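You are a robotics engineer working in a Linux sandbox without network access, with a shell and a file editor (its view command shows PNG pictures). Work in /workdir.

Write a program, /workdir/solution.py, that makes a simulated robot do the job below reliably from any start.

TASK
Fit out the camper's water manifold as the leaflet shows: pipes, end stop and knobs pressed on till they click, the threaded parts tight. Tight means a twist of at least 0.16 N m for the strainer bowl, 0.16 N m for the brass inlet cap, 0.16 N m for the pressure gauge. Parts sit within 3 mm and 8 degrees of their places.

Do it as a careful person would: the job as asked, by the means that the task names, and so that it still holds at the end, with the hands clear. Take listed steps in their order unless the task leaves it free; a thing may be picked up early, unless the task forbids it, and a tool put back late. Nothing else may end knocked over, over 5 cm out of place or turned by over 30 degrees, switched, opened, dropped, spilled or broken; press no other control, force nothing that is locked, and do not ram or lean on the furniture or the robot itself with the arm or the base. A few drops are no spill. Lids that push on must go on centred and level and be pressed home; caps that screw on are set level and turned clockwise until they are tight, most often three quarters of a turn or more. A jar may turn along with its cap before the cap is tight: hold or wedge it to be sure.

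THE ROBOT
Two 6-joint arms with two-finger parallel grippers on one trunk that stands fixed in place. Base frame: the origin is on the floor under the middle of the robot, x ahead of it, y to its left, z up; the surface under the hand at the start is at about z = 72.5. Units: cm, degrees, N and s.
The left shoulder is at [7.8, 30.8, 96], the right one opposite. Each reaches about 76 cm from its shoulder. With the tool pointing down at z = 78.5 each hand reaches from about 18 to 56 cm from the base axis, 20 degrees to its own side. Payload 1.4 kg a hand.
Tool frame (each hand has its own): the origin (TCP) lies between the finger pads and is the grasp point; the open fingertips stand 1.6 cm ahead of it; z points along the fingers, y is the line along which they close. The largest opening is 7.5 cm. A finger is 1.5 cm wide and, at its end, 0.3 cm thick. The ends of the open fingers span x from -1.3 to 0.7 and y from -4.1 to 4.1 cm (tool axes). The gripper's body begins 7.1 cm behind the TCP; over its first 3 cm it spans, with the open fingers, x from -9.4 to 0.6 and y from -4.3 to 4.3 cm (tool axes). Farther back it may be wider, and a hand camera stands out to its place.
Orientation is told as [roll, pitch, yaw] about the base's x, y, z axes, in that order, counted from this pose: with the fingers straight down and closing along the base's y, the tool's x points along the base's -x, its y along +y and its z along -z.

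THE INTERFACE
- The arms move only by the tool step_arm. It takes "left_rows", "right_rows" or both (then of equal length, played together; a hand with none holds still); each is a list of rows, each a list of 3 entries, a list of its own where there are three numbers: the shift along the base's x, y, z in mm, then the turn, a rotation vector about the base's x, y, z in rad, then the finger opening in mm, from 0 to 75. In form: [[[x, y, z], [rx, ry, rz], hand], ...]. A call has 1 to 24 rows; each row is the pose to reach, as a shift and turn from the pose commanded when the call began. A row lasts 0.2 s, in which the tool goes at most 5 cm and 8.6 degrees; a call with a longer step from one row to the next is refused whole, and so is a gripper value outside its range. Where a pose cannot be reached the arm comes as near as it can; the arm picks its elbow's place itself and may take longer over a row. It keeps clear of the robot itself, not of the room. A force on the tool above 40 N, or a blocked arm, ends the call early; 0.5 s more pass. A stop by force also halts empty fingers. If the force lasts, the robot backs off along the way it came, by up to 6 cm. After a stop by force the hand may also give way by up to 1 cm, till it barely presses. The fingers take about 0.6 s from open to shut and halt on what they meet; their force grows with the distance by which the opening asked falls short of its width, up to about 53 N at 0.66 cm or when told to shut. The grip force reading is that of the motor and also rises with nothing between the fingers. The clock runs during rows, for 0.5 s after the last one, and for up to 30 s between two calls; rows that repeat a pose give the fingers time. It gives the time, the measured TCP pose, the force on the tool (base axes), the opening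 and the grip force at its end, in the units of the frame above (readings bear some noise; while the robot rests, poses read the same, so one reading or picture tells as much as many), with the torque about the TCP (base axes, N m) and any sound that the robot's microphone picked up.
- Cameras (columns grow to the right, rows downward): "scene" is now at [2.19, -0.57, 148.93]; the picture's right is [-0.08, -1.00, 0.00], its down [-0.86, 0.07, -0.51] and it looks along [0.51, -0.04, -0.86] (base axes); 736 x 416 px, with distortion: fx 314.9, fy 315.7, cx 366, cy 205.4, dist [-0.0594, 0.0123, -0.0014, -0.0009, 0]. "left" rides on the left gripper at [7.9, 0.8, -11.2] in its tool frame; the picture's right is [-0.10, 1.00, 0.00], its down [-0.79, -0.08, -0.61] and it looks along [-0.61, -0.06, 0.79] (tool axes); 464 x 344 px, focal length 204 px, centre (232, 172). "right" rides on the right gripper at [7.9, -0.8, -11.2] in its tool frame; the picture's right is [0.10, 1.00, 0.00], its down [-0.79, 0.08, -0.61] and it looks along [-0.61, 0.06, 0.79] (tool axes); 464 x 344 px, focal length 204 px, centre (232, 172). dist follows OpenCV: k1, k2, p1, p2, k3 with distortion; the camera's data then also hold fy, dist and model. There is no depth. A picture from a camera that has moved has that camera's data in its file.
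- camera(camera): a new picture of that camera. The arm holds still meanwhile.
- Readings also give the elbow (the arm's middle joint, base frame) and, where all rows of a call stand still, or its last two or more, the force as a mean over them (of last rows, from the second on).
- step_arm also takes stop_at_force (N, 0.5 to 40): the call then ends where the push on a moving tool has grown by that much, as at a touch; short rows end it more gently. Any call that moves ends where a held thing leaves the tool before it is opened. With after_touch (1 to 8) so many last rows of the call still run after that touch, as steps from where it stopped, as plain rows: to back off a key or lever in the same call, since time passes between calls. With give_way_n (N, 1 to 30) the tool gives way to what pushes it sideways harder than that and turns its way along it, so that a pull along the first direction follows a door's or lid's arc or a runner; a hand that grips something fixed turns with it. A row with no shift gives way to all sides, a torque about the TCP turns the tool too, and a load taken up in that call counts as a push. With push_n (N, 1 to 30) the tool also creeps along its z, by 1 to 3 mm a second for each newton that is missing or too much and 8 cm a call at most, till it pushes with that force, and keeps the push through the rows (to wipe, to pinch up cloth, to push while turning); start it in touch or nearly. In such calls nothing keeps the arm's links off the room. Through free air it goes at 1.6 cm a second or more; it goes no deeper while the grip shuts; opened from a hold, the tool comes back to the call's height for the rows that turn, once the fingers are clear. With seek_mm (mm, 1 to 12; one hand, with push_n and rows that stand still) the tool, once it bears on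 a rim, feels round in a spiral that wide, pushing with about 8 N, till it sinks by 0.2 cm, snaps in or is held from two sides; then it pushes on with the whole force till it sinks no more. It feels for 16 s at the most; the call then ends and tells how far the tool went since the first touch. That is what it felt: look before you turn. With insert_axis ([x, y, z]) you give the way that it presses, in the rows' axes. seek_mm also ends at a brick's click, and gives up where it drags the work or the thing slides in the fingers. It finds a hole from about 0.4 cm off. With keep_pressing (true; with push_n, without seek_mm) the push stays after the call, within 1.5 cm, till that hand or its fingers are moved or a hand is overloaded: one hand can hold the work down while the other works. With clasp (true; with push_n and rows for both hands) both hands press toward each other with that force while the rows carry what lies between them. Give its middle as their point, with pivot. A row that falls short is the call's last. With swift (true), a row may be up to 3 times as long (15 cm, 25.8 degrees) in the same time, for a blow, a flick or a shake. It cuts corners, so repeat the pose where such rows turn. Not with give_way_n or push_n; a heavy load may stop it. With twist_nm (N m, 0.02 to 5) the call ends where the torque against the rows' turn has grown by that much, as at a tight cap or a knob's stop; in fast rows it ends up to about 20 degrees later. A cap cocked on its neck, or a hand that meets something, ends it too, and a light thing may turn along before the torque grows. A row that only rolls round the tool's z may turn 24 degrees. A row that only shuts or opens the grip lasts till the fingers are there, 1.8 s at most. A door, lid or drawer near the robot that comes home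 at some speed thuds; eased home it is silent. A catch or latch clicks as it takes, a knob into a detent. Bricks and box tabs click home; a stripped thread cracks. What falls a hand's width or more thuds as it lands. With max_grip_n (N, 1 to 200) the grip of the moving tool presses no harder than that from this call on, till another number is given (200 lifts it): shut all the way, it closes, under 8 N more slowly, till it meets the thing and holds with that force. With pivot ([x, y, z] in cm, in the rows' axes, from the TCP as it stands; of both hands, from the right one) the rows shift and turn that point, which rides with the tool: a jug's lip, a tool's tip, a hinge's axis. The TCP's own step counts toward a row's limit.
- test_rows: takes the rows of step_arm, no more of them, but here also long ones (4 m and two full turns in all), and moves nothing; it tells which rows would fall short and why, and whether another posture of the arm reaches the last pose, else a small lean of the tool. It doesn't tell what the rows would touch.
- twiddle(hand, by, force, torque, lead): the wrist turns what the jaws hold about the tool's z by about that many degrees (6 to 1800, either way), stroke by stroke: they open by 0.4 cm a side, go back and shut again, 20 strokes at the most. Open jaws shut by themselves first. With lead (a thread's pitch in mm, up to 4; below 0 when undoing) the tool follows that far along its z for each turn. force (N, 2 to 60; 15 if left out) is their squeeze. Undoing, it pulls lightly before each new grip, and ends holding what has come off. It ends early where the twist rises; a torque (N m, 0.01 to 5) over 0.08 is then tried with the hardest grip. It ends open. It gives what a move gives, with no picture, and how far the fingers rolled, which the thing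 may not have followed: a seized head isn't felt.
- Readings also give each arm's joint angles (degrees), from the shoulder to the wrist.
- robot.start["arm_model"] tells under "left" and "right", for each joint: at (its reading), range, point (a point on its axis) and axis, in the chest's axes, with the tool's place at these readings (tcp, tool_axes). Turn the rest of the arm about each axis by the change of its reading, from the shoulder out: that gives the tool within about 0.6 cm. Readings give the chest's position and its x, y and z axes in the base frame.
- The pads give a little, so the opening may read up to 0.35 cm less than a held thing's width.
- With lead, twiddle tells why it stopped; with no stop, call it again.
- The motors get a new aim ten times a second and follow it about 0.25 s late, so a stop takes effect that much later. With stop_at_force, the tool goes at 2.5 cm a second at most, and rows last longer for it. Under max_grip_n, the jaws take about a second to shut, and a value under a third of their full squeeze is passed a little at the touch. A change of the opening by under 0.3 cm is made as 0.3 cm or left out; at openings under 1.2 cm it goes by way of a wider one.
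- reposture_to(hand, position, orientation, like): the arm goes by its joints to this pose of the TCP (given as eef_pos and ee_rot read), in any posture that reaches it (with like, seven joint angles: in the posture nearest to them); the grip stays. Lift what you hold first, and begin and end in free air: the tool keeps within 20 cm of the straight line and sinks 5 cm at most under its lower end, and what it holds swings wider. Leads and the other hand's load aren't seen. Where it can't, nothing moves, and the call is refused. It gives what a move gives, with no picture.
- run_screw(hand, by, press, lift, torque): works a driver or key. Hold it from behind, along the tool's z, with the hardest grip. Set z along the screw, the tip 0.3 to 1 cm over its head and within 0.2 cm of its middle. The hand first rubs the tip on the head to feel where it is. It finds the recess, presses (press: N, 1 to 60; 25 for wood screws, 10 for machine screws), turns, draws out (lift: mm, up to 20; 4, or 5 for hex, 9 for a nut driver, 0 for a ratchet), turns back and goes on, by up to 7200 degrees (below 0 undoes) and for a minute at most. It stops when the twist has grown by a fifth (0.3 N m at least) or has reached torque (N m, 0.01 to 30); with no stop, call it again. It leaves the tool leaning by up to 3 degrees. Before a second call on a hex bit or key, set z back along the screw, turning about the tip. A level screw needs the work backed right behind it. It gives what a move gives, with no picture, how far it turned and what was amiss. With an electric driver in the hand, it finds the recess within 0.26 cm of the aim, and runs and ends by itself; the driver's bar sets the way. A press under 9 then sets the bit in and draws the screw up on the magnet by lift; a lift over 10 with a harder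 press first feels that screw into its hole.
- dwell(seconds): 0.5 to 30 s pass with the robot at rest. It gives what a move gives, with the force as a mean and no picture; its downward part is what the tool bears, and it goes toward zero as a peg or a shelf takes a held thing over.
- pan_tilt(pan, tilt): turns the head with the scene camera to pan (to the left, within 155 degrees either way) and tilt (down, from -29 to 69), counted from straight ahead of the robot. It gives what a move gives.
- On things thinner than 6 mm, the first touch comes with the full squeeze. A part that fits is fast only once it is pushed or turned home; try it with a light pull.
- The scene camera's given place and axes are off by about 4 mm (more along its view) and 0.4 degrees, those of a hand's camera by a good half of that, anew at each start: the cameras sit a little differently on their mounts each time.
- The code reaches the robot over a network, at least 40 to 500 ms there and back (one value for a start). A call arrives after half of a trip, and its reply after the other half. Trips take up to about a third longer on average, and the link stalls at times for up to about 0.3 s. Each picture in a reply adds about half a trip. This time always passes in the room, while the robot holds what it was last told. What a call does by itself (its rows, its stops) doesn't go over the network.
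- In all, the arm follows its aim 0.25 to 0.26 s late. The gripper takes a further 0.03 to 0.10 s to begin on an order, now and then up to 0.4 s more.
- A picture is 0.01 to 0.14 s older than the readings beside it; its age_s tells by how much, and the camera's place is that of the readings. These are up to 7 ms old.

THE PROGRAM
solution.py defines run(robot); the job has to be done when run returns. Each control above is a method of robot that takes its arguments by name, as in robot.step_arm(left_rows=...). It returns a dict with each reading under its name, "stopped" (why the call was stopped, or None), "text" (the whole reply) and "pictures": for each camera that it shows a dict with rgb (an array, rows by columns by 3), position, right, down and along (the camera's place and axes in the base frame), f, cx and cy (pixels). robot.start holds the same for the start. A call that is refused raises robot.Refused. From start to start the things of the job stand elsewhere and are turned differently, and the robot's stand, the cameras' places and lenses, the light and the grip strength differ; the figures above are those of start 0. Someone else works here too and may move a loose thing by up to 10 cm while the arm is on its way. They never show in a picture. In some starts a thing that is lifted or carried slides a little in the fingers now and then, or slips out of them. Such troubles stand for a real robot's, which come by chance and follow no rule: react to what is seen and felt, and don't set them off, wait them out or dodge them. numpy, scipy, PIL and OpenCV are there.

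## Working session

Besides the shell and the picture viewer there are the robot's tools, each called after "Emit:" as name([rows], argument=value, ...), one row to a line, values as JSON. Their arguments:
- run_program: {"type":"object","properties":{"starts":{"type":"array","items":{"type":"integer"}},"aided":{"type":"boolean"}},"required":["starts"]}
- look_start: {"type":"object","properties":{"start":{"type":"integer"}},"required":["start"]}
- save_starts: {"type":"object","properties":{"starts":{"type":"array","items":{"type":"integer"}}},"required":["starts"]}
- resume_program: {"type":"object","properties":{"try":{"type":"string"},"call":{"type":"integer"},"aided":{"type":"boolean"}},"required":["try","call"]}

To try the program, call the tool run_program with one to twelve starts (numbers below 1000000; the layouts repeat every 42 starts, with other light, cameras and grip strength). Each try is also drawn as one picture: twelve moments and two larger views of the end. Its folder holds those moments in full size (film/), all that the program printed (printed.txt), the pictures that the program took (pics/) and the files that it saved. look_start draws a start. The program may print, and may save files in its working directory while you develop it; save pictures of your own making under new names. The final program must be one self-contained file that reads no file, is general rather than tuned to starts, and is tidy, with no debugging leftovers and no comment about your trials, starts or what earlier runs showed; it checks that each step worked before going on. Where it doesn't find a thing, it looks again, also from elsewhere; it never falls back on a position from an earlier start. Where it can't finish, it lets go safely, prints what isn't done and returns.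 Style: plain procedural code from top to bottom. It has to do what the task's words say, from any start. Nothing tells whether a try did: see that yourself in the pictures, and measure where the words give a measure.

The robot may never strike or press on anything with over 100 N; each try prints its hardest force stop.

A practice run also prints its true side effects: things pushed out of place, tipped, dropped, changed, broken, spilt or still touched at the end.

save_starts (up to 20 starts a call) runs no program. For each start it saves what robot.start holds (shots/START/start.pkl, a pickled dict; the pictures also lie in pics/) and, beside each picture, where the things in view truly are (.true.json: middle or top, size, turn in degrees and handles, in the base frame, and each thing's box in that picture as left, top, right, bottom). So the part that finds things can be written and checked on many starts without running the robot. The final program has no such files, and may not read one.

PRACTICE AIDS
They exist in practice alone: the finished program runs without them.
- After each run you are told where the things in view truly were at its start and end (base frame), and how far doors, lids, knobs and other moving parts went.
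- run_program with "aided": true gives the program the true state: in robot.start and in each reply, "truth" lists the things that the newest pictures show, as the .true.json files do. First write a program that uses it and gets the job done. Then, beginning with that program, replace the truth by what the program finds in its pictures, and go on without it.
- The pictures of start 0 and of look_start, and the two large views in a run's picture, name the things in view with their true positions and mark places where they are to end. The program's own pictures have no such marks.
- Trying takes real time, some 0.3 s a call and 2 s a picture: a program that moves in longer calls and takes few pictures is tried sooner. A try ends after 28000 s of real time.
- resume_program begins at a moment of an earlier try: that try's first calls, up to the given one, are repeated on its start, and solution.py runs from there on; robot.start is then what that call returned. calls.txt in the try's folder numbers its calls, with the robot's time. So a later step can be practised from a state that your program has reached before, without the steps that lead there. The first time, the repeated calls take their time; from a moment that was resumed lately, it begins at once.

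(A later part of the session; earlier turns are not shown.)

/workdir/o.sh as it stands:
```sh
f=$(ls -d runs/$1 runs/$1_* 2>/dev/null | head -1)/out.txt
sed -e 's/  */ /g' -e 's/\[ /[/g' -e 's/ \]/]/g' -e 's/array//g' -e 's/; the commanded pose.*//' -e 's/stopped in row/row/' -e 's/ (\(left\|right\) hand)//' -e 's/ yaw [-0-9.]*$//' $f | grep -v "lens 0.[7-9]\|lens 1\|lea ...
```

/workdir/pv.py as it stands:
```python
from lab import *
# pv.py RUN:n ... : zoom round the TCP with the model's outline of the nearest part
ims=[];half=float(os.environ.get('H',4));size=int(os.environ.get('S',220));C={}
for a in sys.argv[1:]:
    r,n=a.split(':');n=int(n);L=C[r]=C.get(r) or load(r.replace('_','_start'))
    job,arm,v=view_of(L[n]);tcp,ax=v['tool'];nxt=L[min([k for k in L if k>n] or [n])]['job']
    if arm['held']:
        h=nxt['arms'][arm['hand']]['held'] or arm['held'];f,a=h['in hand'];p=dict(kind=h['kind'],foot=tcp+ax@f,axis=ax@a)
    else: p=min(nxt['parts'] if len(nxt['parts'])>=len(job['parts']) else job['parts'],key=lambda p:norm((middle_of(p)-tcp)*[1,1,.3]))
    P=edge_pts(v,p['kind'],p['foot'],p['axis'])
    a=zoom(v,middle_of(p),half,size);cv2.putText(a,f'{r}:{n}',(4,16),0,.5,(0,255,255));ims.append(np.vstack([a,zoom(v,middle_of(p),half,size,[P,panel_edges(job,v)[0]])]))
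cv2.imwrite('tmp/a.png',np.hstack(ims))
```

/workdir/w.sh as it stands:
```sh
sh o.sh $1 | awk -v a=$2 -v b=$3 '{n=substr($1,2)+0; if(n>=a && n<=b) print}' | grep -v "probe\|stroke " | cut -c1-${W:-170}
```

```bash
cd /workdir; sh w.sh 029_start65 376 410; sh w.sh 029_start67 380 415; sh w.sh 029_start62 520 560;  python pv.py 029_73:366 029_73:368 029_73:372 029_73:431
```

```text
[379] load bowl ax [3.3 0.4] 0.83 slid [0.8 0.09 -0.63] | err [10. 3.9 0.9] tilt 4 82.8
[381] load bowl ax [-0.7 -0.1] 0.74 slid [0.6 0.03 -0.41] | err [10. 3.8 0.2] tilt 1 80.6
[384] pull [0.29 -0.04 1.19]
[385] load bowl ax [0.2 0.] 0.78 slid [0.99 0.08 -0.79] | err [9.8 3.4 0.3] tilt 0 78.6
[400] NOT entered [-1.11 1.54 -1.43]
[402] pull [-0.19 0.02 -0.02]
[405] SITS bowl ax [-2.4 0.8] 0.9 [2.02 -0.58 4.79] | err [11.2 2.8 -1.7] tilt 0 77.3
[405] STROKES left phi 16 pad 0.0 arc 152 33.48
[408] SITS bowl ax [-0.9 -2.6] 0.87 [0.72 1.76 4.48] | err [10.5 3.9 -2.] tilt 0 77.3
[384] load bowl ax [1.3 0.3] 0.85 slid [0.53 -0.09 0.08] | err [2.6 6.3 1.4] tilt 3 83.1
[387] load bowl ax [-0. -0.1] 0.9 slid [0.42 -0.01 -0.1] | err [2.6 6.7 1.] tilt 2 80.8
[389] pull [0.02 0.09 1.12]
[390] load bowl ax [-1.1 -0.1] 0.95 slid [0.22 -0.09 -0.08] | err [2.7 6.3 1.3] tilt 2 78.4
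[405] NOT entered [1. 1.32 -0.65]
[407] pull [-0.02 0.09 0.03]
[410] SITS bowl ax [-2.3 0.6] 0.9 [1.83 -0.27 3.95] | err [4.6 6.5 -2.6] tilt 0 77.3
[410] STROKES left phi 16 pad 0.0 arc 152 33.46
[413] SITS bowl ax [-1.9 -2.7] 0.82 [1.05 1.67 4.96] | err [4. 7.3 -1.6] tilt 0 77.3
[415] settle [3.98 -1.33 4.22] 0.21 -17.6
[523] low gauge ax [-0.5 0.7] 0.61 by [3.13 -0.37 -1.44] 0.0 | err [-4.2 -0.8 -1.7] tilt 0 72.5
[531] load gauge ax [0. 0.5] 0.6 slid [-0.42 0.05 -0.11] MULTI | err [-1.2 5.9 -2.1] tilt 1 79.8
[533] load gauge ax [-0.1 0.1] 0.65 slid [-0.37 -0.02 0.42] MULTI | err [-0.4 6. -2.2] tilt 1 79.1
[535] entered 1 [-2.27 -2.53 -2.42]
[537] pull [-0.2 -0.04 0.81]
[538] pull [0.09 0.01 0.94]
[539] locate right 0.84 137 drift [-2.91 -1.53 -0.58]
[539] load gauge ax [3.2 1.8] 0.58 slid [3.22 0.64 -1.76] | err [-5.6 4.8 -1.6] tilt 1 79.4
[552] entered 12 [4.21 4.91 -3.02]
[554] pull [0.2 -0.19 0.66]
[555] pull [-0.02 -0.1 0.89]
[556] locate right 0.83 125 drift [-1.43 -0.53 -0.09]
[556] load gauge ax [3.9 2.9] 0.57 slid [4.91 0.54 -1.88] | err [-5. 4.8 -2.4] tilt 5 79.1
[558] entered 1 [-0.04 -1.34 -5.12]
[560] pull [-0.33 -0.03 -0.33]
```

View /workdir/tmp/a.png

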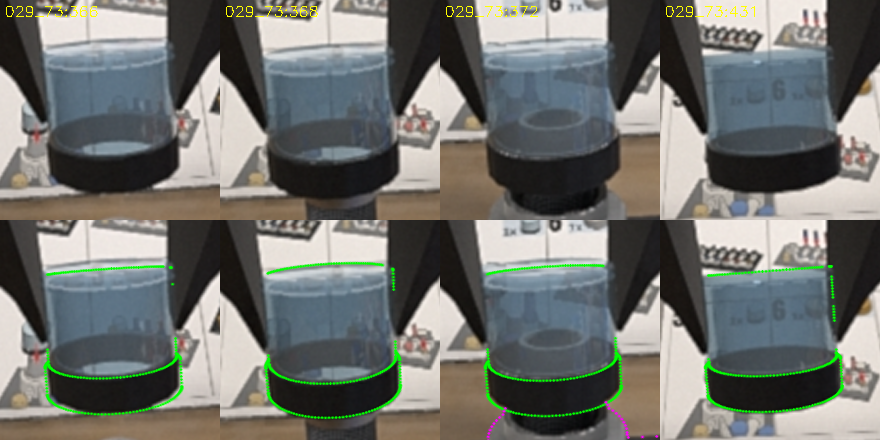

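```bash
cd /workdir && ls && wc -l src/*.py && cat bx.sh
```

```text
G.json
G3.pkl
V.pkl
V2.pkl
ba0.py
ba1.py
ba2.py
ba3.py
bx.sh
cal1.py
crop.py
ed.py
feas.py
fin.py
fing.py
fing2.py
geo.py
hist.py
kin.py
lab.py
mock.py
mont.py
mq.py
mv.py
o.sh
pics
pv.py
runs
shots
sm.py
solution.py
src
src_021
src_023
src_024
src_028
src_029
src_old
start0
t1.py
t10.py
t11.py
t12.py
t13.py
t14.py
t15.py
t16.py
t17.py
t18.py
t19.py
t2.py
t20.py
t21.py
t22.py
t23.py
t24.py
t25.py
t26.py
t27.py
t28.py
t29.py
t3.py
t30.py
t31.py
t32.py
t4.py
t5.py
t6.py
t7.py
t8.py
t9.py
tab.py
tmp
trk.py
w.sh
x1.py
x2.py
x3.py
x3a.py
x3b.py
x3c.py
x4.py
x5.py
x6.py
x_base.py
x_cap.py
x_drop.py
x_rec.py
  248 src/a_head.py
  122 src/b_kin.py
  313 src/c_vis.py
  241 src/d_find.py
   22 src/dev.py
  146 src/e_move.py
  176 src/f_plan.py
  484 src/g_skill.py
   85 src/h_run.py
 1837 total
cat src/a_head.py src/dev.py $(ls src/[b-z]_*.py) $1 > solution.py
```

```bash
cd /workdir && export OMP_NUM_THREADS=1 && sh bx.sh && (timeout 500 python mock.py 024_start33 > tmp/m33.txt 2>&1 &) ; cd /workdir && export OMP_NUM_THREADS=1 && timeout 500 python mock.py 024_start18 > tmp/m18.txt 2>&1; sleep 20; tail -n 5 tmp/m33.txt tmp/m18.txt
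```

```text
==> tmp/m33.txt <==

==> tmp/m18.txt <==
calls 498 174 s; not on: []
```

```bash
cd /workdir && cat src/a_head.py src/b_kin.py
```

```text
"""Fits out the camper water manifold in the order of its leaflet.

The head camera finds the panel and the loose parts. The panel's outline in the hand pictures tells where
the hands truly are, and each part's outline tells where it lies or how it sits between the fingers.
A part that no single grip takes to its seat is set down on the table and gripped anew.
Lengths are in cm, angles in radians.
"""
from collections import namedtuple
from contextlib import suppress

import cv2
import numpy as np
from scipy import ndimage
from scipy.spatial import ConvexHull
from scipy.spatial.transform import Rotation

DEG = np.pi / 180
UP = np.array([0.0, 0.0, 1.0])
LEVEL = 1 - UP
TABLE = 72.5
SIDE = {"left": 1, "right": -1}
PITCH = 0.18  # of the threads, about
TWIST = 0.25  # N m at which a stroke on a thread ends
PROBE = 5 * DEG  # the turn that tries a thread; the wrist yields by one degree to 0.17 N m
DRAG = 6.0  # how far a part is drawn at a time where no grip gets at it
REGRIP = 6  # what setting a part down costs in the choice of grips

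BLUE, RED, WHITE, BRASS = (55, 95, 185), (195, 52, 46), (180, 176, 170), (155, 115, 35)
GREY, DARK, WOOD, GLASS = (105, 105, 106), (45, 45, 45), (135, 112, 86), (112, 126, 133)
PAPER, MESH = (200, 193, 185), (75, 72, 70)
# Two colours in one: of the faces that look up, and of the others.
BLUE_PLASTIC, RED_PLASTIC, GREY_PLASTIC = (*BLUE, 43, 55, 92), (*RED, 125, 34, 24), (*GREY, 62, 58, 55)
STEEL, DIAL, POLISHED = (150, 148, 146, 90, 80, 68), (215, 213, 210, 130, 125, 120), (185, 142, 55, 115, 80, 22)
NO_DRUMS = np.zeros((0, 18))
BORE_SHADE = 0.4

# shape: a stack of drums (from, to, radius, bore, colour), counted from the foot, the end that goes on first
# tilts: the degrees from upright at which the part can rest; grip: how far from its foot it is held
# rim, sunk, home: the foot's height where it meets its seat, where it has surely entered, and at the end
Kind = namedtuple("Kind", "shape tilts grip rim sunk home joint")
PIPE = (0, 90), 5.0, 5.42, 4.6, 3.6, "click"
KNOB = (0, 68, 95, 180), 1.7, 5.7, 5.2, 4.8, "click"
KINDS = {
    "blue pipe": Kind([(0, 6.5, 0.76, 0.55, BLUE_PLASTIC)], *PIPE),
    "red pipe": Kind([(0, 6.5, 0.76, 0.55, RED_PLASTIC)], *PIPE),
    "end stop": Kind([(0, 2.5, 0.76, 0, GREY_PLASTIC), (2.5, 3.78, 1.12, 0, GREY_PLASTIC)],
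                     (82, 0, 180), 3.15, *PIPE[2:]),
    "blue knob": Kind([(0, 1.13, 1.03, 0.45, BLUE_PLASTIC), (1.13, 2.15, 1.42, 0, BLUE_PLASTIC)], *KNOB),
    "red knob": Kind([(0, 1.13, 1.03, 0.45, RED_PLASTIC), (1.13, 2.15, 1.42, 0, RED_PLASTIC)], *KNOB),
    "screen": Kind([(0, 0.3, 1.28, 0.92, STEEL), (0.3, 3.25, 1.28, 0.92, MESH), (3.25, 3.55, 1.28, 0.92, STEEL)],
                   (0, 90), 2.5, 5.6, 4.8, 4.2, "loose"),
    "bowl": Kind([(0, 1.09, 2.43, 2.1, (30, 26, 22)), (1.09, 4.3, 2.3, 0, GLASS)],
                 (0, 92, 180), 3.0, 5.05, 4.89, 4.2, "thread"),
    "cap": Kind([(0, 1.15, 1.62, 1.33, POLISHED), (1.15, 1.47, 1.62, 0, POLISHED)],
                (0, 90, 180), 0.85, 5.3, 5.0, 4.2, "thread"),
    "gauge": Kind([(0, 1.5, 0.6, 0, BRASS), (1.5, 3.48, 2.06, 0, STEEL), (3.48, 3.49, 2.06, 0, DIAL)],
                  (0, 45, 92, 180), 2.5, 5.8, 5.62, 4.9, "thread"),
}
REVERSIBLE = "blue pipe", "red pipe", "screen"

# The leaflet's steps: each part with its seat's x and y from the middle of the panel.
STEPS = [
    [("end stop", 4.0, -13.5), ("blue pipe", 4.0, 5.5), ("blue pipe", 4.0, 0.8),
     ("red pipe", 4.0, -3.9), ("red pipe", 4.0, -8.6)],
    [("red knob", -3.8, -8.6), ("red knob", -3.8, -3.9), ("blue knob", -3.8, 0.8), ("blue knob", -3.8, 5.5)],
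    [("screen", 3.6, 11.8)],
    [("bowl", 3.6, 11.8)],
    [("gauge", -3.8, -14.0), ("cap", -4.2, 11.8)],
]
PLATE, BOARD, STAND = np.array([[7.65, 16.5, 1.3], [8.5, 5.5, 2.0], [16.5, 45, 86]])
HOLE = 1.4  # how deep the pipes stand in the parts board
LEAFLET = np.array([[x, y, z] for x, z in ((0, 0), (15, 26.5), (18, 0)) for y in (-21.2, 21.2)])

# The arm, and the hand in its tool axes; the finger is the one on the +y side, shut.
JOINT_AXES = np.eye(3)[[2, 1, 1, 1, 0, 2]]
LINKS = np.array([[2, 0, 0], [0, 0, 26.4], [24.5, 0, 6], [0, 0, -7.4], [0, 0, 0], [-4.4, 0, -16.63]])
JOINT_LOW = DEG * np.array([-140, -80, -76, -170, -85, -115])
JOINT_HIGH = DEG * np.array([140, 112, 80, -6, 85, 115])
STICTION = DEG * np.array([0.3, 0.6, -0.65, 0.65, 0.35, 0.3])
STIFFNESS = np.array([80, 80, 80, 10, 10, 10])
TOOL_DOWN = np.diag([-1.0, 1.0, -1.0])
FINGER = np.array([[0.7, 0, 1.6], [0.7, 0.25, 1.6], [-0.2, 0, 1.6], [0.7, 0.6, -0.7], [0.7, 0, -0.7],
                   [-2.45, 0, -0.7], [0.7, 2.75, -6], [0.7, 0, -6], [-4.5, 0, -2.8], [-7.5, 0, -6]])
TIP = np.array([0.25, 0, 1.55])
PADS = np.array([[0, 0, 0.8], [0.12, 0, 1.0], [0.25, 0, 1.2], [0.35, 0, 1.35]])

# The table top as a map with two cells to the cm.
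MAP = np.stack(np.meshgrid(np.arange(18, 90, 0.5), np.arange(-75, 75, 0.5), TABLE, indexing="ij"), -1)[:, :, 0]


class Setback(Exception):
    """A step did not work out."""


# ---------------------------------------------------------------- geometry

def norm(v):
    return np.linalg.norm(v, axis=-1)


def unit(v):
    return v / np.maximum(norm(v), 1e-9)[..., None]


def turn(vector):
    """The matrix of a rotation vector, or of each of many."""
    vector = np.array(vector, float)
    return Rotation.from_rotvec(vector.reshape(-1, 3)).as_matrix().reshape(vector.shape + (3,))


def turn_vector(matrix):
    return Rotation.from_matrix(matrix).as_rotvec()


def angle_between(a, b):
    return np.arccos(np.clip(unit(a) @ unit(b), -1, 1))


def swing(a, b):
    """The shortest turn that takes direction a to direction b."""
    return turn(unit(np.cross(a, b)) * angle_between(a, b))


def drum(start, end, radius, colour, bore=0, edges="tbs"):
    """A cylinder as one row; edges names those to track: top, bottom, sides, inner rims."""
    return [*start, *end, radius, bore, *np.resize(colour, 6), *[e in edges for e in "tbsi"]]


def post(x, y, low, high, radius, colour, bore=0, edges="tbs"):
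    return drum([x, y, low], [x, y, high], radius, colour, bore, edges)


def block(corners, colour):
    """A convex body as its planes and its colour."""
    return np.unique(ConvexHull(corners).equations.round(6), axis=0), colour


def box_corners(origin, axes, size):
    """The corners of a box that stands on its origin; size is half its length, half its width, its height."""
    return origin + (np.array([[x, y, z] for x in (-1, 1) for y in (-1, 1) for z in (0, 1)]) * size) @ axes.T


def drum_distances(points, drums):
    """The distance of each point from each drum, below zero inside."""
    axes, middles = unit(drums[:, 3:6] - drums[:, :3]), (drums[:, :3] + drums[:, 3:6]) / 2
    along = np.abs(points @ axes.T - (middles * axes).sum(1))
    squares = (points ** 2).sum(1)[:, None] - 2 * points @ middles.T + (middles ** 2).sum(1)
    across = np.sqrt(np.maximum(squares - along ** 2, 0)) - drums[:, 6]
    along -= norm(middles - drums[:, :3])
    return np.where((across > 0) & (along > 0), np.sqrt(across ** 2 + along ** 2), np.maximum(across, along))


# ---------------------------------------------------------------- the things on the table

def part_drums(kind, foot, axis):
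    return np.array([drum(foot + low * axis, foot + high * axis, radius, colour, bore,
                          "" if high - low < 0.1 else "tbsi" if bore else "tbs")
                     for low, high, radius, bore, colour in KINDS[kind].shape], float)


def length_of(kind):
    return KINDS[kind].shape[-1][1]


def radius_of(kind):
    return max(row[2] for row in KINDS[kind].shape)


def middle_of(part):
    return part["foot"] + part["axis"] * length_of(part["kind"]) / 2


def extent(kind, cosine):
    """How far a part reaches from its foot in a direction with this cosine to its axis."""
    sine = np.sqrt(np.maximum(1 - cosine ** 2, 0))
    return np.max([end * cosine + row[2] * sine for row in KINDS[kind].shape for end in row[:2]], axis=0)


def behind(part, way):
    """Where fingertips are set down to draw a resting part a level way: just past it, and a little under its top."""
    kind, foot, axis = part["kind"], part["foot"], part["axis"]
    past = extent(kind, -way @ axis) + way @ axis * length_of(kind) / 2 + 1.0
    height = max(foot[2] + extent(kind, axis[2]) - 0.9, TABLE + 0.5)
    return LEVEL * middle_of(part) - past[..., None] * way + height * UP


def resting_foot(kind, spot, axis):
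    """The foot of a part that rests, with its middle over the spot, on a level top through that spot."""
    return spot - LEVEL * axis * length_of(kind) / 2 + UP * extent(kind, -axis[2])


def resting_axes(tilts, step):
    return [turn(UP * yaw * DEG) @ [np.sin(tilt * DEG), 0, np.cos(tilt * DEG)]
            for tilt in tilts for yaw in range(0, 360 if tilt % 180 else 1, step)]


def seat_place(job, seat, height):
    return job["origin"] + job["axes"] @ [seat[1], seat[2], height]


def panel_drums(origin, axes):
    rows = []
    for y, colour in zip((5.5, 0.8, -3.9, -8.6, -13.5), (BLUE, BLUE, RED, RED, GREY)):
        rows += [post(4, y, 5.02, 5.42, 1.29, colour, 0.8), post(4, y, 1.3, 5.02, 1.31, WHITE, 0.8, "s"),
                 drum([-3.8, y, 2.5], [4, y, 2.5], 0.91, WHITE, 0, "s")]
        if colour != GREY:
            rows += [post(-3.8, y, 4.48, 4.82, 1.24, colour), post(-3.8, y, 2.4, 4.48, 1.28, WHITE, 0, "s"),
                     post(-3.8, y, 4.82, 5.71, 0.38, BRASS), post(-3.8, y, 1.3, 2.4, 0.9, WHITE, 0, "")]
    rows += [post(-3.8, -14, 4.81, 5.83, 1.18, BRASS, 0.72), post(-3.8, -14, 1.3, 4.81, 1.17, WHITE, 0, ""),
             post(-4.2, 11.8, 4.4, 5.28, 1.22, BRASS), post(-4.2, 11.8, 1.3, 4.4, 1.45, BRASS, 0, ""),
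             post(3.6, 11.8, 1.3, 4.2, 2.6, WHITE), post(3.6, 11.8, 4.2, 5.04, 1.96, WHITE, 1.7, "t"),
             post(3.6, 11.8, 4.2, 5.55, 0.9, WHITE, 0, ""),
             drum([-3.8, 7.5, 2.82], [-3.8, -0.8, 2.82], 1.31, WHITE, 0, "s"),
             drum([-3.8, -2.3, 2.82], [-3.8, -15.3, 2.82], 1.31, WHITE, 0, "s"),
             drum([-4.2, 11.8, 2.5], [3.6, 11.8, 2.5], 0.9, WHITE, 0, ""),
             drum([-3.8, 7, 2.5], [3.6, 11.8, 2.5], 0.9, WHITE, 0, "")]
    drums = np.array(rows, float)
    drums[:, :6] = (drums[:, :6].reshape(-1, 3) @ axes.T + origin).reshape(-1, 6)
    return drums


def surroundings(job, without=None):
    """The drums and the blocks of all known things at rest."""
    drums = [part_drums(part["kind"], part["foot"], part["axis"])
             for part in job["parts"] if part is not without and part["state"] != "held"]
    blocks = [block(box_corners(job["origin"], job["axes"], PLATE), DARK)]
    if "board" in job:
        blocks.append(block(box_corners(*job["board"], BOARD), WOOD))
    if "leaflet" in job:
        blocks.append(block(job["leaflet"], PAPER))
    return np.vstack([panel_drums(job["origin"], job["axes"])] + drums), blocks


def with_panel_moved(job, motion):
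    """A copy of the job in which the panel and the parts on it are shifted and turned."""
    origin, spin = job["origin"] + motion[:3], turn(motion[3:])
    parts = [dict(part, foot=origin + spin @ (part["foot"] - job["origin"]), axis=spin @ part["axis"])
             if part["state"] == "seated" else part for part in job["parts"]]
    return dict(job, origin=origin, axes=spin @ job["axes"], parts=parts)


def move_panel(job, motion):
    moved = with_panel_moved(job, motion)
    job["origin"], job["axes"] = moved["origin"], moved["axes"]
    for part, other in zip(job["parts"], moved["parts"]):
        part.update(other)


# ---------------------------------------------------------------- the arms' kinematics and their errors

def shoulder(hand):
    return np.array([6.0, 30.0 * SIDE[hand], 96.0])


def bearing(hand, point):
    return np.arctan2(point[1] - shoulder(hand)[1], point[0] - shoulder(hand)[0])


def tool_axes(yaw, tilt):
    """The tool leaning forward by tilt in the direction yaw."""
    return turn(np.multiply.outer(yaw, UP)) @ turn([0, -tilt, 0]) @ TOOL_DOWN


def links(hand, q):
    """The places of the links' ends from the shoulder to the TCP, and the tool's axes."""
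    turns, axes, points = turn(q[..., None] * JOINT_AXES), np.eye(3), [shoulder(hand)]
    for k, link in enumerate(LINKS):
        axes = axes @ turns[..., k, :, :]
        points.append(points[-1] + axes @ link)
    return np.array(points[1:]), axes @ TOOL_DOWN


def forward(hand, q):
    points, axes = links(hand, q)
    return points[-1], axes


def inverse(hand, tcp, axes, least_bend=0):
    """The joint angles for tool poses; beyond the arm's reach they are those of the stretched arm."""
    x, y, z = np.moveaxis(tcp - axes @ TOOL_DOWN @ LINKS[5] - shoulder(hand), -1, 0)
    yaw = np.arctan2(y, x)
    m = np.moveaxis(turn(np.multiply.outer(-yaw, UP)) @ axes @ TOOL_DOWN, (-2, -1), (0, 1))
    pitch = np.arctan2(m[0, 2], m[2, 2])
    offset, upper, fore, wrist = norm(LINKS[:4])
    out, up = np.hypot(x, y) - offset + wrist * np.sin(pitch), z + wrist * np.cos(pitch)
    cosine = (out ** 2 + up ** 2 - upper ** 2 - fore ** 2) / (2 * upper * fore)
    bend = np.arccos(np.clip(cosine, -1, np.cos(least_bend)))
    lean = np.arctan2(out, up) - np.arctan2(fore * np.sin(bend), upper + fore * np.cos(bend))
    elbow = bend - np.arctan2(LINKS[2, 0], LINKS[2, 2])
    return np.stack([yaw, lean, elbow, pitch - lean - elbow, np.arcsin(np.clip(-m[1, 2], -1, 1)),
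                     np.arctan2(m[1, 0], m[1, 1])], -1)


def read_pose(reply, hand):
    angles = Rotation.from_euler("xyz", reply[hand + "_ee_rot"], degrees=True)
    return np.array(reply[hand + "_eef_pos"]), angles.as_matrix() @ TOOL_DOWN


def new_arm(start, hand):
    """An arm's state. Its errors are: joint offsets (6), sag (3), shift of the tool (3), turn of the camera (3)."""
    tcp, axes = read_pose(start, hand)
    picture = start["pictures"][hand]
    lens = axes.T @ (picture["position"] - tcp)
    lens_axes = axes.T @ np.array([picture["right"], picture["down"], picture["along"]]).T
    spread = np.r_[DEG * np.array([1.2, 2, 2.5, 3, 3, 4]), [0.15 * DEG] * 3, 0.9, 0.9, 0.4, [0.25 * DEG] * 3]
    return {"hand": hand, "opening": 7.5, "held": None, "parked": False, "calibrated": False,
            "aim": inverse(hand, tcp, axes), "aim known": False,
            "lens": lens, "given lens": lens, "lens axes": turn(turn_vector(lens_axes)),
            "errors": np.r_[np.zeros(6), DEG * np.array([0.15, 0.2, 0.45]), np.zeros(6)],
            "doubt": np.diag(spread ** 2), "play": np.zeros(15)}


def shortening(q):
    """By how much the elbow's bend shortens the arm."""
    return norm(LINKS[1:3]).sum() * (1 - np.cos((q[..., 2] + np.arctan2(LINKS[2, 0], LINKS[2, 2])) / 2))


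def deviations(hand, q, errors):
    """By how much the true joint angles exceed the motors' readings q, and how far the tool is shifted besides.

    The joints have offsets and sag under load. A nearly stretched arm falls short, the more the larger its shift.
    """
    points, shift = links(hand, q)[0], errors[9:12]
    out = np.moveaxis(points[..., 0] * np.cos(q[..., 0]) + points[..., 1] * np.sin(q[..., 0]), 0, -1)
    weights = np.triu([[0, 0.103, 0.054, 0.108, 0, 0.02]] * 3)
    torques = out @ weights.T - out[..., :3] * weights.sum(1) + 0.13
    along = unit(points[2] - points[0])
    shortfall = (along @ shift) ** 2 / (4 * shortening(q) + 0.5)
    return errors[:6] + (errors[6:9] * torques) @ np.eye(3, 6, 1), shift - shortfall[..., None] * along


def true_pose(arm, q, errors=None):
    """Where the tool truly is when the motors read q."""
    errors = arm["errors"] + arm["play"] if errors is None else errors
    offsets, shift = deviations(arm["hand"], q, errors)
    tcp, axes = forward(arm["hand"], q + offsets)
    return tcp + shift, axes @ turn(errors[12:])


def joints_for(arm, tcp, axes):
    """The motor readings at which the tool truly has this pose, or comes as near as it can."""
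    hand, errors = arm["hand"], arm["errors"] + arm["play"]
    axes, least_bend = axes @ turn(-errors[12:]), np.sqrt((norm(errors[9:11]) + 0.4) / 13)
    q = inverse(hand, tcp - errors[9:12], axes, least_bend)
    for _ in range(3):
        offsets, shift = deviations(hand, q, errors)
        q = inverse(hand, tcp - shift, axes, least_bend + offsets[..., 2]) - offsets
    return np.clip(q, JOINT_LOW, JOINT_HIGH)


def reach_to_spare(arm, q):
    """How much farther the arm can truly stretch when its motors read q."""
    return (shortening(q) - norm(arm["errors"][9:11]) / 2) ** 2 / shortening(q)


def joints_now(job, arm):
    return inverse(arm["hand"], *read_pose(job["reply"], arm["hand"]))


def pose_now(job, arm):
    return true_pose(arm, joints_now(job, arm))


def leaning(hand, q, point, force):
    """The joint angles to ask for so that the soft joints, held at q, push down at this point of the tool."""
    tcp, axes = forward(hand, q + 1e-4 * np.eye(7, 6))
    heights = (tcp + axes @ point)[:, 2]
    return q - force * 100 * (heights[:6] - heights[6]) / STIFFNESS
```

```bash
cd /workdir; tail -n 5 tmp/m33.txt; cat src/e_move.py src/f_plan.py
```

```text
Looking things over again, since the cap is not where it was seen.
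Looking things over again, since the cap is not where it was seen.
Looking things over again, since the cap is not where it was seen.
Not done: the cap.
calls 519 222 s; not on: ['cap']
# ---------------------------------------------------------------- moving

def hand_balls(hand, opening):
    """Balls (x, y, z, radius) in the tool's axes that stand for the hand: its camera and body, then the fingers."""
    balls = [[8.6, 0.8 * SIDE[hand], -12.1, 2.1], [4.5, 0, -12, 1.8], [-4.4, 0, -14, 4.5], [-4.4, 0, -22, 4.5]]
    balls += [[x, y, -9.2, 2.2] for x in (-1.6, -7.2) for y in (-3.5, 0, 3.5)]
    balls += [[-8.6, y, -5.8, 1.05] for y in (-3.3, -1.1, 1.1, 3.3)]
    for z, back, thickness, count in ((1.45, -0.15, 0.3, 2), (0.5, -1.1, 0.4, 3), (-0.7, -2.1, 0.62, 3),
                                      (-2.2, -3.2, 1.2, 3), (-4, -4.4, 1.9, 3), (-6, -6, 2.75, 3)):
        balls += [[x, sign * (opening + thickness) / 2, z, thickness / 2]
                  for x in np.linspace(back, 0.7 - thickness / 2, count) for sign in (-1, 1)]
    return np.array(balls)


def load_balls(kind, foot, axis):
    return np.array([[*(foot + along * axis), row[2]] for row in KINDS[kind].shape
                     for along in np.linspace(*row[:2], 7)[1::2]])


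def clearance(job, balls, tcps, axes, without=None):
    """For each tool pose and ball, how far it stays from all things, and from the table."""
    points = tcps[:, None] + balls[:, :3] @ axes.transpose(0, 2, 1)
    flat = points.reshape(-1, 3)
    drums, blocks = surroundings(job, without)
    drums = np.vstack([drums, job["clutter"]])
    gaps = np.full(len(flat), 99.0)
    for planes, _ in blocks + [block(box_corners(np.zeros(3), np.eye(3), STAND), DARK)]:
        gaps = np.minimum(gaps, (planes[:, :3] @ flat.T + planes[:, 3:]).max(0))
    for group in np.array_split(drums[drums[:, 1].argsort()], 8):
        ends, reach = group[:, :6].reshape(-1, 3), group[:, 6].max() + balls[:, 3].max() + 3
        near = ((flat > ends.min(0) - reach) & (flat < ends.max(0) + reach)).all(1)
        gaps[near] = np.minimum(gaps[near], drum_distances(flat[near], group).min(1))
    return gaps.reshape(-1, len(balls)) - balls[:, 3], points[..., 2] - TABLE - balls[:, 3]


def play(job, arm, path, **options):
    """Sends a path of motor readings in calls of 24 rows; stops at the first call that ends early."""
    hand, path = arm["hand"], np.vstack([arm["aim"], path])
    tcps, axes = forward(hand, path)
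    sizes = np.maximum(norm(np.diff(tcps, axis=0)) / 4.3, norm(turn_vector(axes[1:] @ axes[:-1].mT)) / 0.13)
    path = np.vstack([np.linspace(a, b, int(size) + 2)[1:] for a, b, size in zip(path, path[1:], sizes)])
    for batch in np.array_split(path, (len(path) + 23) // 24):
        aim, aim_axes = forward(hand, arm["aim"])
        rows = [[(10 * (tcp - aim)).tolist(), turn_vector(axes @ aim_axes.T).tolist(), 10 * arm["opening"]]
                for tcp, axes in zip(*forward(hand, batch))]
        job["reply"] = reply = job["robot"].step_arm(**{hand + "_rows": rows}, **options)
        arm["aim"], arm["parked"] = batch[-1], False
        job["clicks"] += any(sound in reply["text"].partition("heard")[2] for sound in ("snap", "click"))
        trace_move(arm, reply, options)  # dev
        if reply["stopped"]:
            arm["aim"], arm["aim known"] = joints_now(job, arm), False
            break
    return job["reply"]


def follow(job, arm, path):
    """Plays a path on which nothing should stop the arm."""
    stopped = play(job, arm, path)["stopped"]
    if stopped:
        raise Setback(f"the {arm['hand']} arm was stopped: {stopped}")


def way_to(arm, tcp, axes, step=1.5):
    """The straight path from the present aim to a true pose."""
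    start, start_axes = true_pose(arm, arm["aim"])
    spin = turn_vector(axes @ start_axes.T)
    bend = np.abs(joints_for(arm, tcp, axes) - arm["aim"]).max()
    shares = np.linspace(0, 1, int(max(norm(tcp - start) / step, bend / (3 * DEG))) + 2)[1:, None]
    return joints_for(arm, start + shares * (tcp - start), turn(shares * spin) @ start_axes)


def eased(hand, path, pace):
    """The path spaced anew, so that the arm speeds up and slows down gently, and goes slowly when stretched."""
    steps = np.maximum(norm(np.diff(forward(hand, path)[0], axis=0)) / 4, np.abs(np.diff(path, axis=0)).max(1) / 0.11)
    marks = np.r_[0, np.cumsum(steps * np.where(path[1:, 2] < -56 * DEG, 2.5, 1))]
    times = marks[-1] * np.sin(np.linspace(0, np.pi / 2, int(1.5 * marks[-1] / pace) + 3)[1:]) ** 2
    return np.array([np.interp(times, marks, joint) for joint in path.T]).T


def shaken(path, sizes):
    """The path with a small to and fro in every joint, which keeps the joints from sticking."""
    return np.vstack([path + np.outer((-1) ** np.arange(len(path)) * sizes, STICTION), path[-1]])


def creep(job, arm, tcp, axes):
    """Goes slowly to a true pose, on a line that the joints' friction does not bend."""
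    follow(job, arm, shaken(way_to(arm, tcp, axes, 0.3), 1.4))


def settle(job, arm, tcp, axes, within=0.12, tries=2, free=False):
    """Moves to a true pose nearby and shakes the joints' friction out. Returns by how much the tool misses it.

    A large miss is put down to the aim only in free air, since elsewhere the hand may rest on something.
    """
    for count in range(tries):
        way = way_to(arm, tcp, axes)
        follow(job, arm, np.vstack([way, shaken([way[-1]] * 17, np.linspace(2.6, 0.6, 17))]))
        miss = norm((pose_now(job, arm)[0] - tcp) * [1, 1, 0.5])
        trust = min(0.4, 0.1 / miss) if arm["aim known"] and not (free and count) else 1
        arm["aim"], arm["aim known"] = way[-1] + trust * (joints_now(job, arm) - way[-1]), True
        trace('  settle', 10 * (pose_now(job, arm)[0] - tcp), trust, way[-1][2] / DEG) if miss > .45 else 0  # dev
        if miss < within:
            break
    return miss


def travel(job, arm, tcp, axes, margin=2.5):
    """Takes the hand over all things in its way to the lowest free place at or above a pose, and returns that."""
    hand, arm["play"] = arm["hand"], np.zeros(15)
    balls = hand_balls(hand, arm["opening"] or job["reply"][hand + "_width"])
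    if arm["held"]:
        balls = np.vstack([balls, load_balls(arm["held"]["kind"], *arm["held"]["in hand"])])
    ends = inverse(hand, *true_pose(arm, arm["aim"])), inverse(hand, tcp, axes)
    tcps, turns = forward(hand, np.linspace(*ends, int(np.abs(ends[1] - ends[0]).max() / (2 * DEG)) + 2))
    at_ends = np.minimum(*clearance(job, balls, tcps[[0, -1]], turns[[0, -1]])).min(1)
    margins = np.clip(at_ends - 0.1 + 0.3 * norm(tcps[:, None] - tcps[[0, -1]]), 0.8, margin).min(1)
    for _ in range(50):
        low = np.minimum(*clearance(job, balls, tcps, turns)).min(1) < margins
        if not low.any():
            break
        tcps[:, 2] += 0.7 * ndimage.uniform_filter1d(ndimage.maximum_filter1d(low * 1.0, 9), 5)
    down = np.linspace(tcps[-1], tcp, 20)
    free = np.minimum(*clearance(job, balls, down, np.tile(axes, (20, 1, 1)))).min(1) > margins[-1] - 0.1
    down = down[:max(np.cumprod(free).sum(), 1)]
    path = [arm["aim"], way_to(arm, tcps[0], turns[0]), joints_for(arm, tcps, turns), joints_for(arm, down, axes)]
    follow(job, arm, eased(hand, np.vstack(path), 0.7 if arm["held"] else 1))
    return down[-1], axes


def go_over(job, arm, tcp, axes, margin=2.0):
    settle(job, arm, *travel(job, arm, tcp, axes, margin), 0.4, 3, free=True)


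def park(job, arm):
    """Takes an arm out of the other's way and out of the head's view."""
    if not arm["parked"]:
        place = shoulder(arm["hand"]) + [8, 24 * SIDE[arm["hand"]], 2]
        travel(job, arm, place, tool_axes(bearing(arm["hand"], place), 0))
        arm["parked"] = True


def set_fingers(job, arm, opening, force=200):
    arm["opening"] = float(np.clip(opening, 0, 7.5))
    return play(job, arm, [arm["aim"]] * 3, max_grip_n=force)[arm["hand"] + "_width"]


# ---------------------------------------------------------------- choosing grips

def grips_of(kind):
    """Ways to hold a part, as rows of its foot and axis in the tool's axes, a cost and the width between the jaws.

    Those across the axis suit the seat. Those askew or from end to end only serve to move the part on the table.
    """
    rows, length, diameter = [], length_of(kind), 2 * radius_of(kind)
    for skew, step in ((0, 4), (-0.25, 12), (0.25, 12), (-0.5, 12), (0.5, 12)):
        for lean in DEG * np.arange(0, 360, step):
            axis = turn([0, lean, 0]) @ turn([skew, 0, 0]) @ -UP
            rows += [[*(pad - KINDS[kind].grip * axis), *axis, cost + 7 * abs(skew), diameter + abs(skew)]
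                     for pad, cost in zip(PADS, np.array([0, 0.25, 0.9, 2.3]) * (1 + 2 * axis[0] ** 2))]
    for axis in unit(np.array([[x, y, z] for x in (-0.3, 0, 0.3) for y in (-1, 1) for z in (-0.3, 0, 0.3)])):
        width = extent(kind, axis[1]) + extent(kind, -axis[1])
        rows += [[*(pad - length / 2 * axis), *axis, cost + 20 * (1 - abs(axis[1])), width]
                 for pad, cost in zip(PADS, (2, 2.3, 2.9)) if width < 5.8]
    return np.array(rows)


def opening_for(grips):
    return np.minimum(np.round(2 * grips[..., 7] + 3.2) / 2, 7.5)


def frame_on(axis, side):
    """Axes whose z is the given one, and whose y is as near to side as can be."""
    across = unit(np.cross(side + np.array([1e-5, 1e-4, 0]), axis))
    return np.stack([across, np.cross(axis, across), axis], -1)


def stances(job, arm, part, foot, axis, grips, step=4, slant=0.62):
    """The tool poses that hold a part at foot and axis, for each grip and each turn about that axis, with costs.

    The cost is infinite where the arm can't get there, the open hand meets something or the jaws slant too much.
    """
    spins = frame_on(axis, np.cross(UP, axis)) @ turn(np.outer(DEG * np.arange(0, 360, step), UP))
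    axes = spins @ frame_on(grips[:, 3:6], np.eye(3)[1]).mT[:, None]
    tcps = foot - (axes @ grips[:, None, :3, None])[..., 0]
    costs, openings = np.full(tcps.shape[:2], np.inf), opening_for(grips)
    which = (np.abs(axes[..., 2, 1]) < slant) & (axes[..., 2, 2] < -0.3)
    if which.any():
        q, lifted = [joints_for(arm, tcps[which] + height * UP, axes[which]) for height in (0, 3)]
        room = np.minimum(q - JOINT_LOW, JOINT_HIGH - q).min(1) / DEG
        spare = np.minimum(reach_to_spare(arm, q), reach_to_spare(arm, lifted))
        costs[which] = np.where((room > 6) & (spare > 0.45), np.maximum(2 - room / 10, 0) ** 2, np.inf)
        costs[which] += np.maximum(3.6 - spare, 0) ** 2 / 2 + q[:, 4:] ** 2 @ [0.6, 0.25] + norm(q - arm["aim"]) / 10
    costs += 12 * axes[..., 2, 1] ** 2 + 2.5 * (axes[..., 2, 0] + 0.1) ** 2
    for tcp, failed in job["failed"]:
        costs += 6 * np.exp(-(norm(tcps - tcp) / 4) ** 2 - 4 * ((axes - failed) ** 2).sum((-2, -1)))
    for opening in np.unique(openings):
        which = np.isfinite(costs) & (openings == opening)[:, None]
        if which.any():
            balls = hand_balls(arm["hand"], opening)
            gaps, heights = clearance(job, balls, tcps[which], axes[which], part)
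            sight = np.c_[np.linspace(PADS[0], arm["lens"], 6)[1:5], np.zeros(4)]
            hidden = np.clip(1.2 - clearance(job, sight, tcps[which], axes[which], part)[0].min(1), 0, 1.5)
            shut = heights + (np.abs(axes[..., 2, 1]) * (opening - grips[:, 7:]) / 2)[which][:, None]
            gap = np.minimum(gaps, np.where(balls[:, 3] < 1, 2 * shut, heights)).min(1)
            costs[which] += np.where(gap > 0.08, 5 * np.maximum(1.1 - gap, 0) ** 2, np.inf) + 2 * hidden ** 2
    return costs, tcps, axes


def seat_stances(job, arm, part, seat, grips):
    """The stances at a seat: an upright tool presses best, and a thread needs room for a first turn."""
    kind = KINDS[part["kind"]]
    costs, tcps, axes = stances(job, arm, part, seat_place(job, seat, kind.home), UP, grips)
    costs[np.abs(grips[:, 4]) > 0.2] = np.inf
    if kind.joint == "thread":
        costs = np.maximum(costs, np.roll(costs, 5, axis=1))
    return costs + (14 if kind.joint == "click" else 6) * (1 + axes[..., 2, 2]), tcps, axes


def best_stance(costs, tcps, axes):
    best = np.unravel_index(costs.argmin(), costs.shape)
    if np.isinf(costs[best]):
        raise Setback("the hand has no room or no reach with this grip")
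    return costs[best], tcps[best], axes[best]


def resting_places(job, part):
    """Poses on free spots of the table in which a part can be set down: foot, axis and a cost."""
    places = MAP[::2, ::2].reshape(-1, 3)
    free = clearance(job, np.array([[0, 0, 1.0, 4.0]]), places, np.tile(np.eye(3), (len(places), 1, 1)), part)[0][:, 0]
    free = np.minimum(free + 4, ndimage.distance_transform_edt(np.pad(job["table"], 1))[1:-1:2, 1:-1:2].ravel() / 2 - 2)
    worth = np.minimum(free, 7) - 0.04 * norm(places - [42, 0, TABLE]) - 9 * (places[:, 0] > job["origin"][0] + 3)
    kind, found = part["kind"], []
    tilts = [tilt for tilt in KINDS[kind].tilts if tilt < 180]
    for _ in range(8):
        best = np.where(free > radius_of(kind) + 2, worth, -99).argmax()
        if worth[best] > -5:
            worth[norm(places - places[best]) < 8] = -99
            for axis in resting_axes(tilts, 30):
                tippy = KINDS[kind].shape[0][2] < 0.8 if axis[2] > 0.9 else abs(axis[2]) < 0.1
                found.append((resting_foot(kind, places[best], axis), axis, 0.5 * max(7 - free[best], 0) + 3 * tippy))
    if not found:
        raise Setback(f"the table has no free spot for the {kind}")
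    return found


def plan(job, parts, seat, aside=False):
    """Chooses a part, an arm and a grip, and where to set the part down if that grip won't take it to the seat.

    Arm and grip are None for a part that can't be gripped where it lies.
    """
    arms, grips = list(job["arms"].values()), grips_of(seat[0])
    at_seat = np.array([seat_stances(job, arm, parts[0], seat, grips)[0].min(1) for arm in arms])
    poses = [(part, part["foot"], part["axis"]) for part in parts]
    poses += [(part, foot + axis * length_of(seat[0]), -axis) for part, foot, axis in poses
              if seat[0] in REVERSIBLE and axis[2] < 0.5]
    at_rest = grips[:, 6] + [[stances(job, arm, *pose, grips)[0].min(1) for arm in arms] for pose in poses]
    choice = np.minimum(at_rest + at_seat, at_rest + at_seat.min() + REGRIP + 2).min((1, 2)).argmin()
    part, part["foot"], part["axis"] = poses[choice]
    at_rest, onward, places = at_rest[choice], (at_seat + (np.inf if aside else 0))[None], [None]
    if at_rest.min() > 25:
        return part, None, None, None
    if (at_rest + onward).min() > at_rest.min() + at_seat.min() + REGRIP + 1:
        places += resting_places(job, part)
        there = np.array([[stances(job, arm, part, foot, axis, grips, 15, 0.17)[0].min(1) + cost / 2 for arm in arms]
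                          for foot, axis, cost in places[1:]])
        by_table = there + np.inf
        for _ in range(4):
            in_hand = np.minimum(at_seat, by_table.min(0)) + grips[:, 6]
            by_table = there + REGRIP + (there + in_hand).min((1, 2), keepdims=True)
        onward = np.concatenate([onward, by_table])
    total = at_rest + onward
    if np.isinf(total.min()):
        raise Setback(f"no grip takes the {seat[0]} from where it lies to its seat")
    place, hand, grip = np.unravel_index(total.argmin(), total.shape)
    trace('PLAN', seat, arms[hand]['hand'], 'phi', round(np.arctan2(-grips[grip, 3], -grips[grip, 5]) / DEG), 'y', grips[grip, 4], 'pad', grips[grip, 6], 'pick', at_rest[hand, grip], 'total', total.min(), 'from', part['foot'][:2], 'to', places[place] and places[place][:2])  # dev
    return part, arms[hand], grips[grip], places[place]


def plan_drag(job, part):
    """The level way that takes a part nearer and into the open, and the arm and tool axes that can draw it there."""
    yaws = DEG * np.arange(0, 360, 10)
    ways, body = -turn(np.outer(yaws, UP))[:, :, 0], load_balls(part["kind"], part["foot"], part["axis"])
    gaps = np.array([clearance(job, body, share * DRAG * ways, turn(0 * ways), part)[0].min(1)
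                     for share in (0.3, 0.6, 1)])
    far = norm(middle_of(part) + DRAG * ways - [40, np.clip(part["foot"][1], -25, 25), TABLE])
    gains, choices = np.minimum(gaps, 2).sum(0) + 9 * np.minimum(gaps, 0).sum(0) - far, []
    for hand, arm in job["arms"].items():
        for tilt, roll in DEG * np.mgrid[0:65:7, -90:91:45].reshape(2, -1).T:
            axes, faults = tool_axes(yaws, tilt) @ turn(UP * roll), 0
            for share in (0, 0.5, 1):
                tcps = behind(part, ways) + share * DRAG * ways - axes @ TIP
                gap = np.minimum(*clearance(job, hand_balls(hand, 0), tcps + 0.4 * UP, axes, part)).min(1)
                miss = norm(true_pose(arm, joints_for(arm, tcps, axes))[0] - tcps)
                faults = np.maximum(faults, miss + np.maximum(0.6 - gap, 0))
            choices += zip(gains - 10 * faults - 2 * tilt - abs(roll) / 2, faults, ways, [arm] * len(ways), axes)
    _, fault, *best = max(choices, key=lambda choice: choice[0])
    trace('DRAG', fault, best[0], best[1]['hand'], best[2][:, 2], best[2][:, 1])  # dev
    if fault > 1:
        raise Setback(f"no hand gets at the {part['kind']}")
    return best


def plan_strokes(job, part, seat):
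    """The arm and grip that can turn a seated part farthest in one stroke, and that stroke's tool axes."""
    grips = grips_of(part["kind"])
    grips, best = grips[(grips[:, 5] < -0.55) & (np.abs(grips[:, 4]) < 0.1)], (0, None, None, None)
    for arm in job["arms"].values():
        costs, _, axes = stances(job, arm, part, seat_place(job, seat, KINDS[part["kind"]].home), UP, grips)
        costs, axes = np.roll(costs, 45, axis=1), np.roll(axes, 45, axis=1)
        for count in range(5, 41, 2):
            worst = ndimage.maximum_filter1d(np.minimum(costs, 1e6), count, axis=1) + grips[:, 6:7]
            worth = count * np.exp(-0.13 * worst - 1.5 * (1 + grips[:, 5:6]) - 0.2 * arm["parked"])
            grip, middle = np.unravel_index(worth.argmax(), worth.shape)
            if worth.max() > best[0]:
                stroke = axes[grip].take(middle + count // 2 - np.arange(count), axis=0, mode="wrap")
                best = worth.max(), arm, grips[grip], stroke
    if not best[0]:
        raise Setback(f"there is no room to turn the {part['kind']}")
    trace('STROKES', best[1]['hand'], 'phi', round(np.arctan2(-best[2][3], -best[2][5]) / DEG), 'pad', best[2][6], 'arc', 4 * len(best[3]) - 4, best[0])  # dev
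    return best[1:]
```

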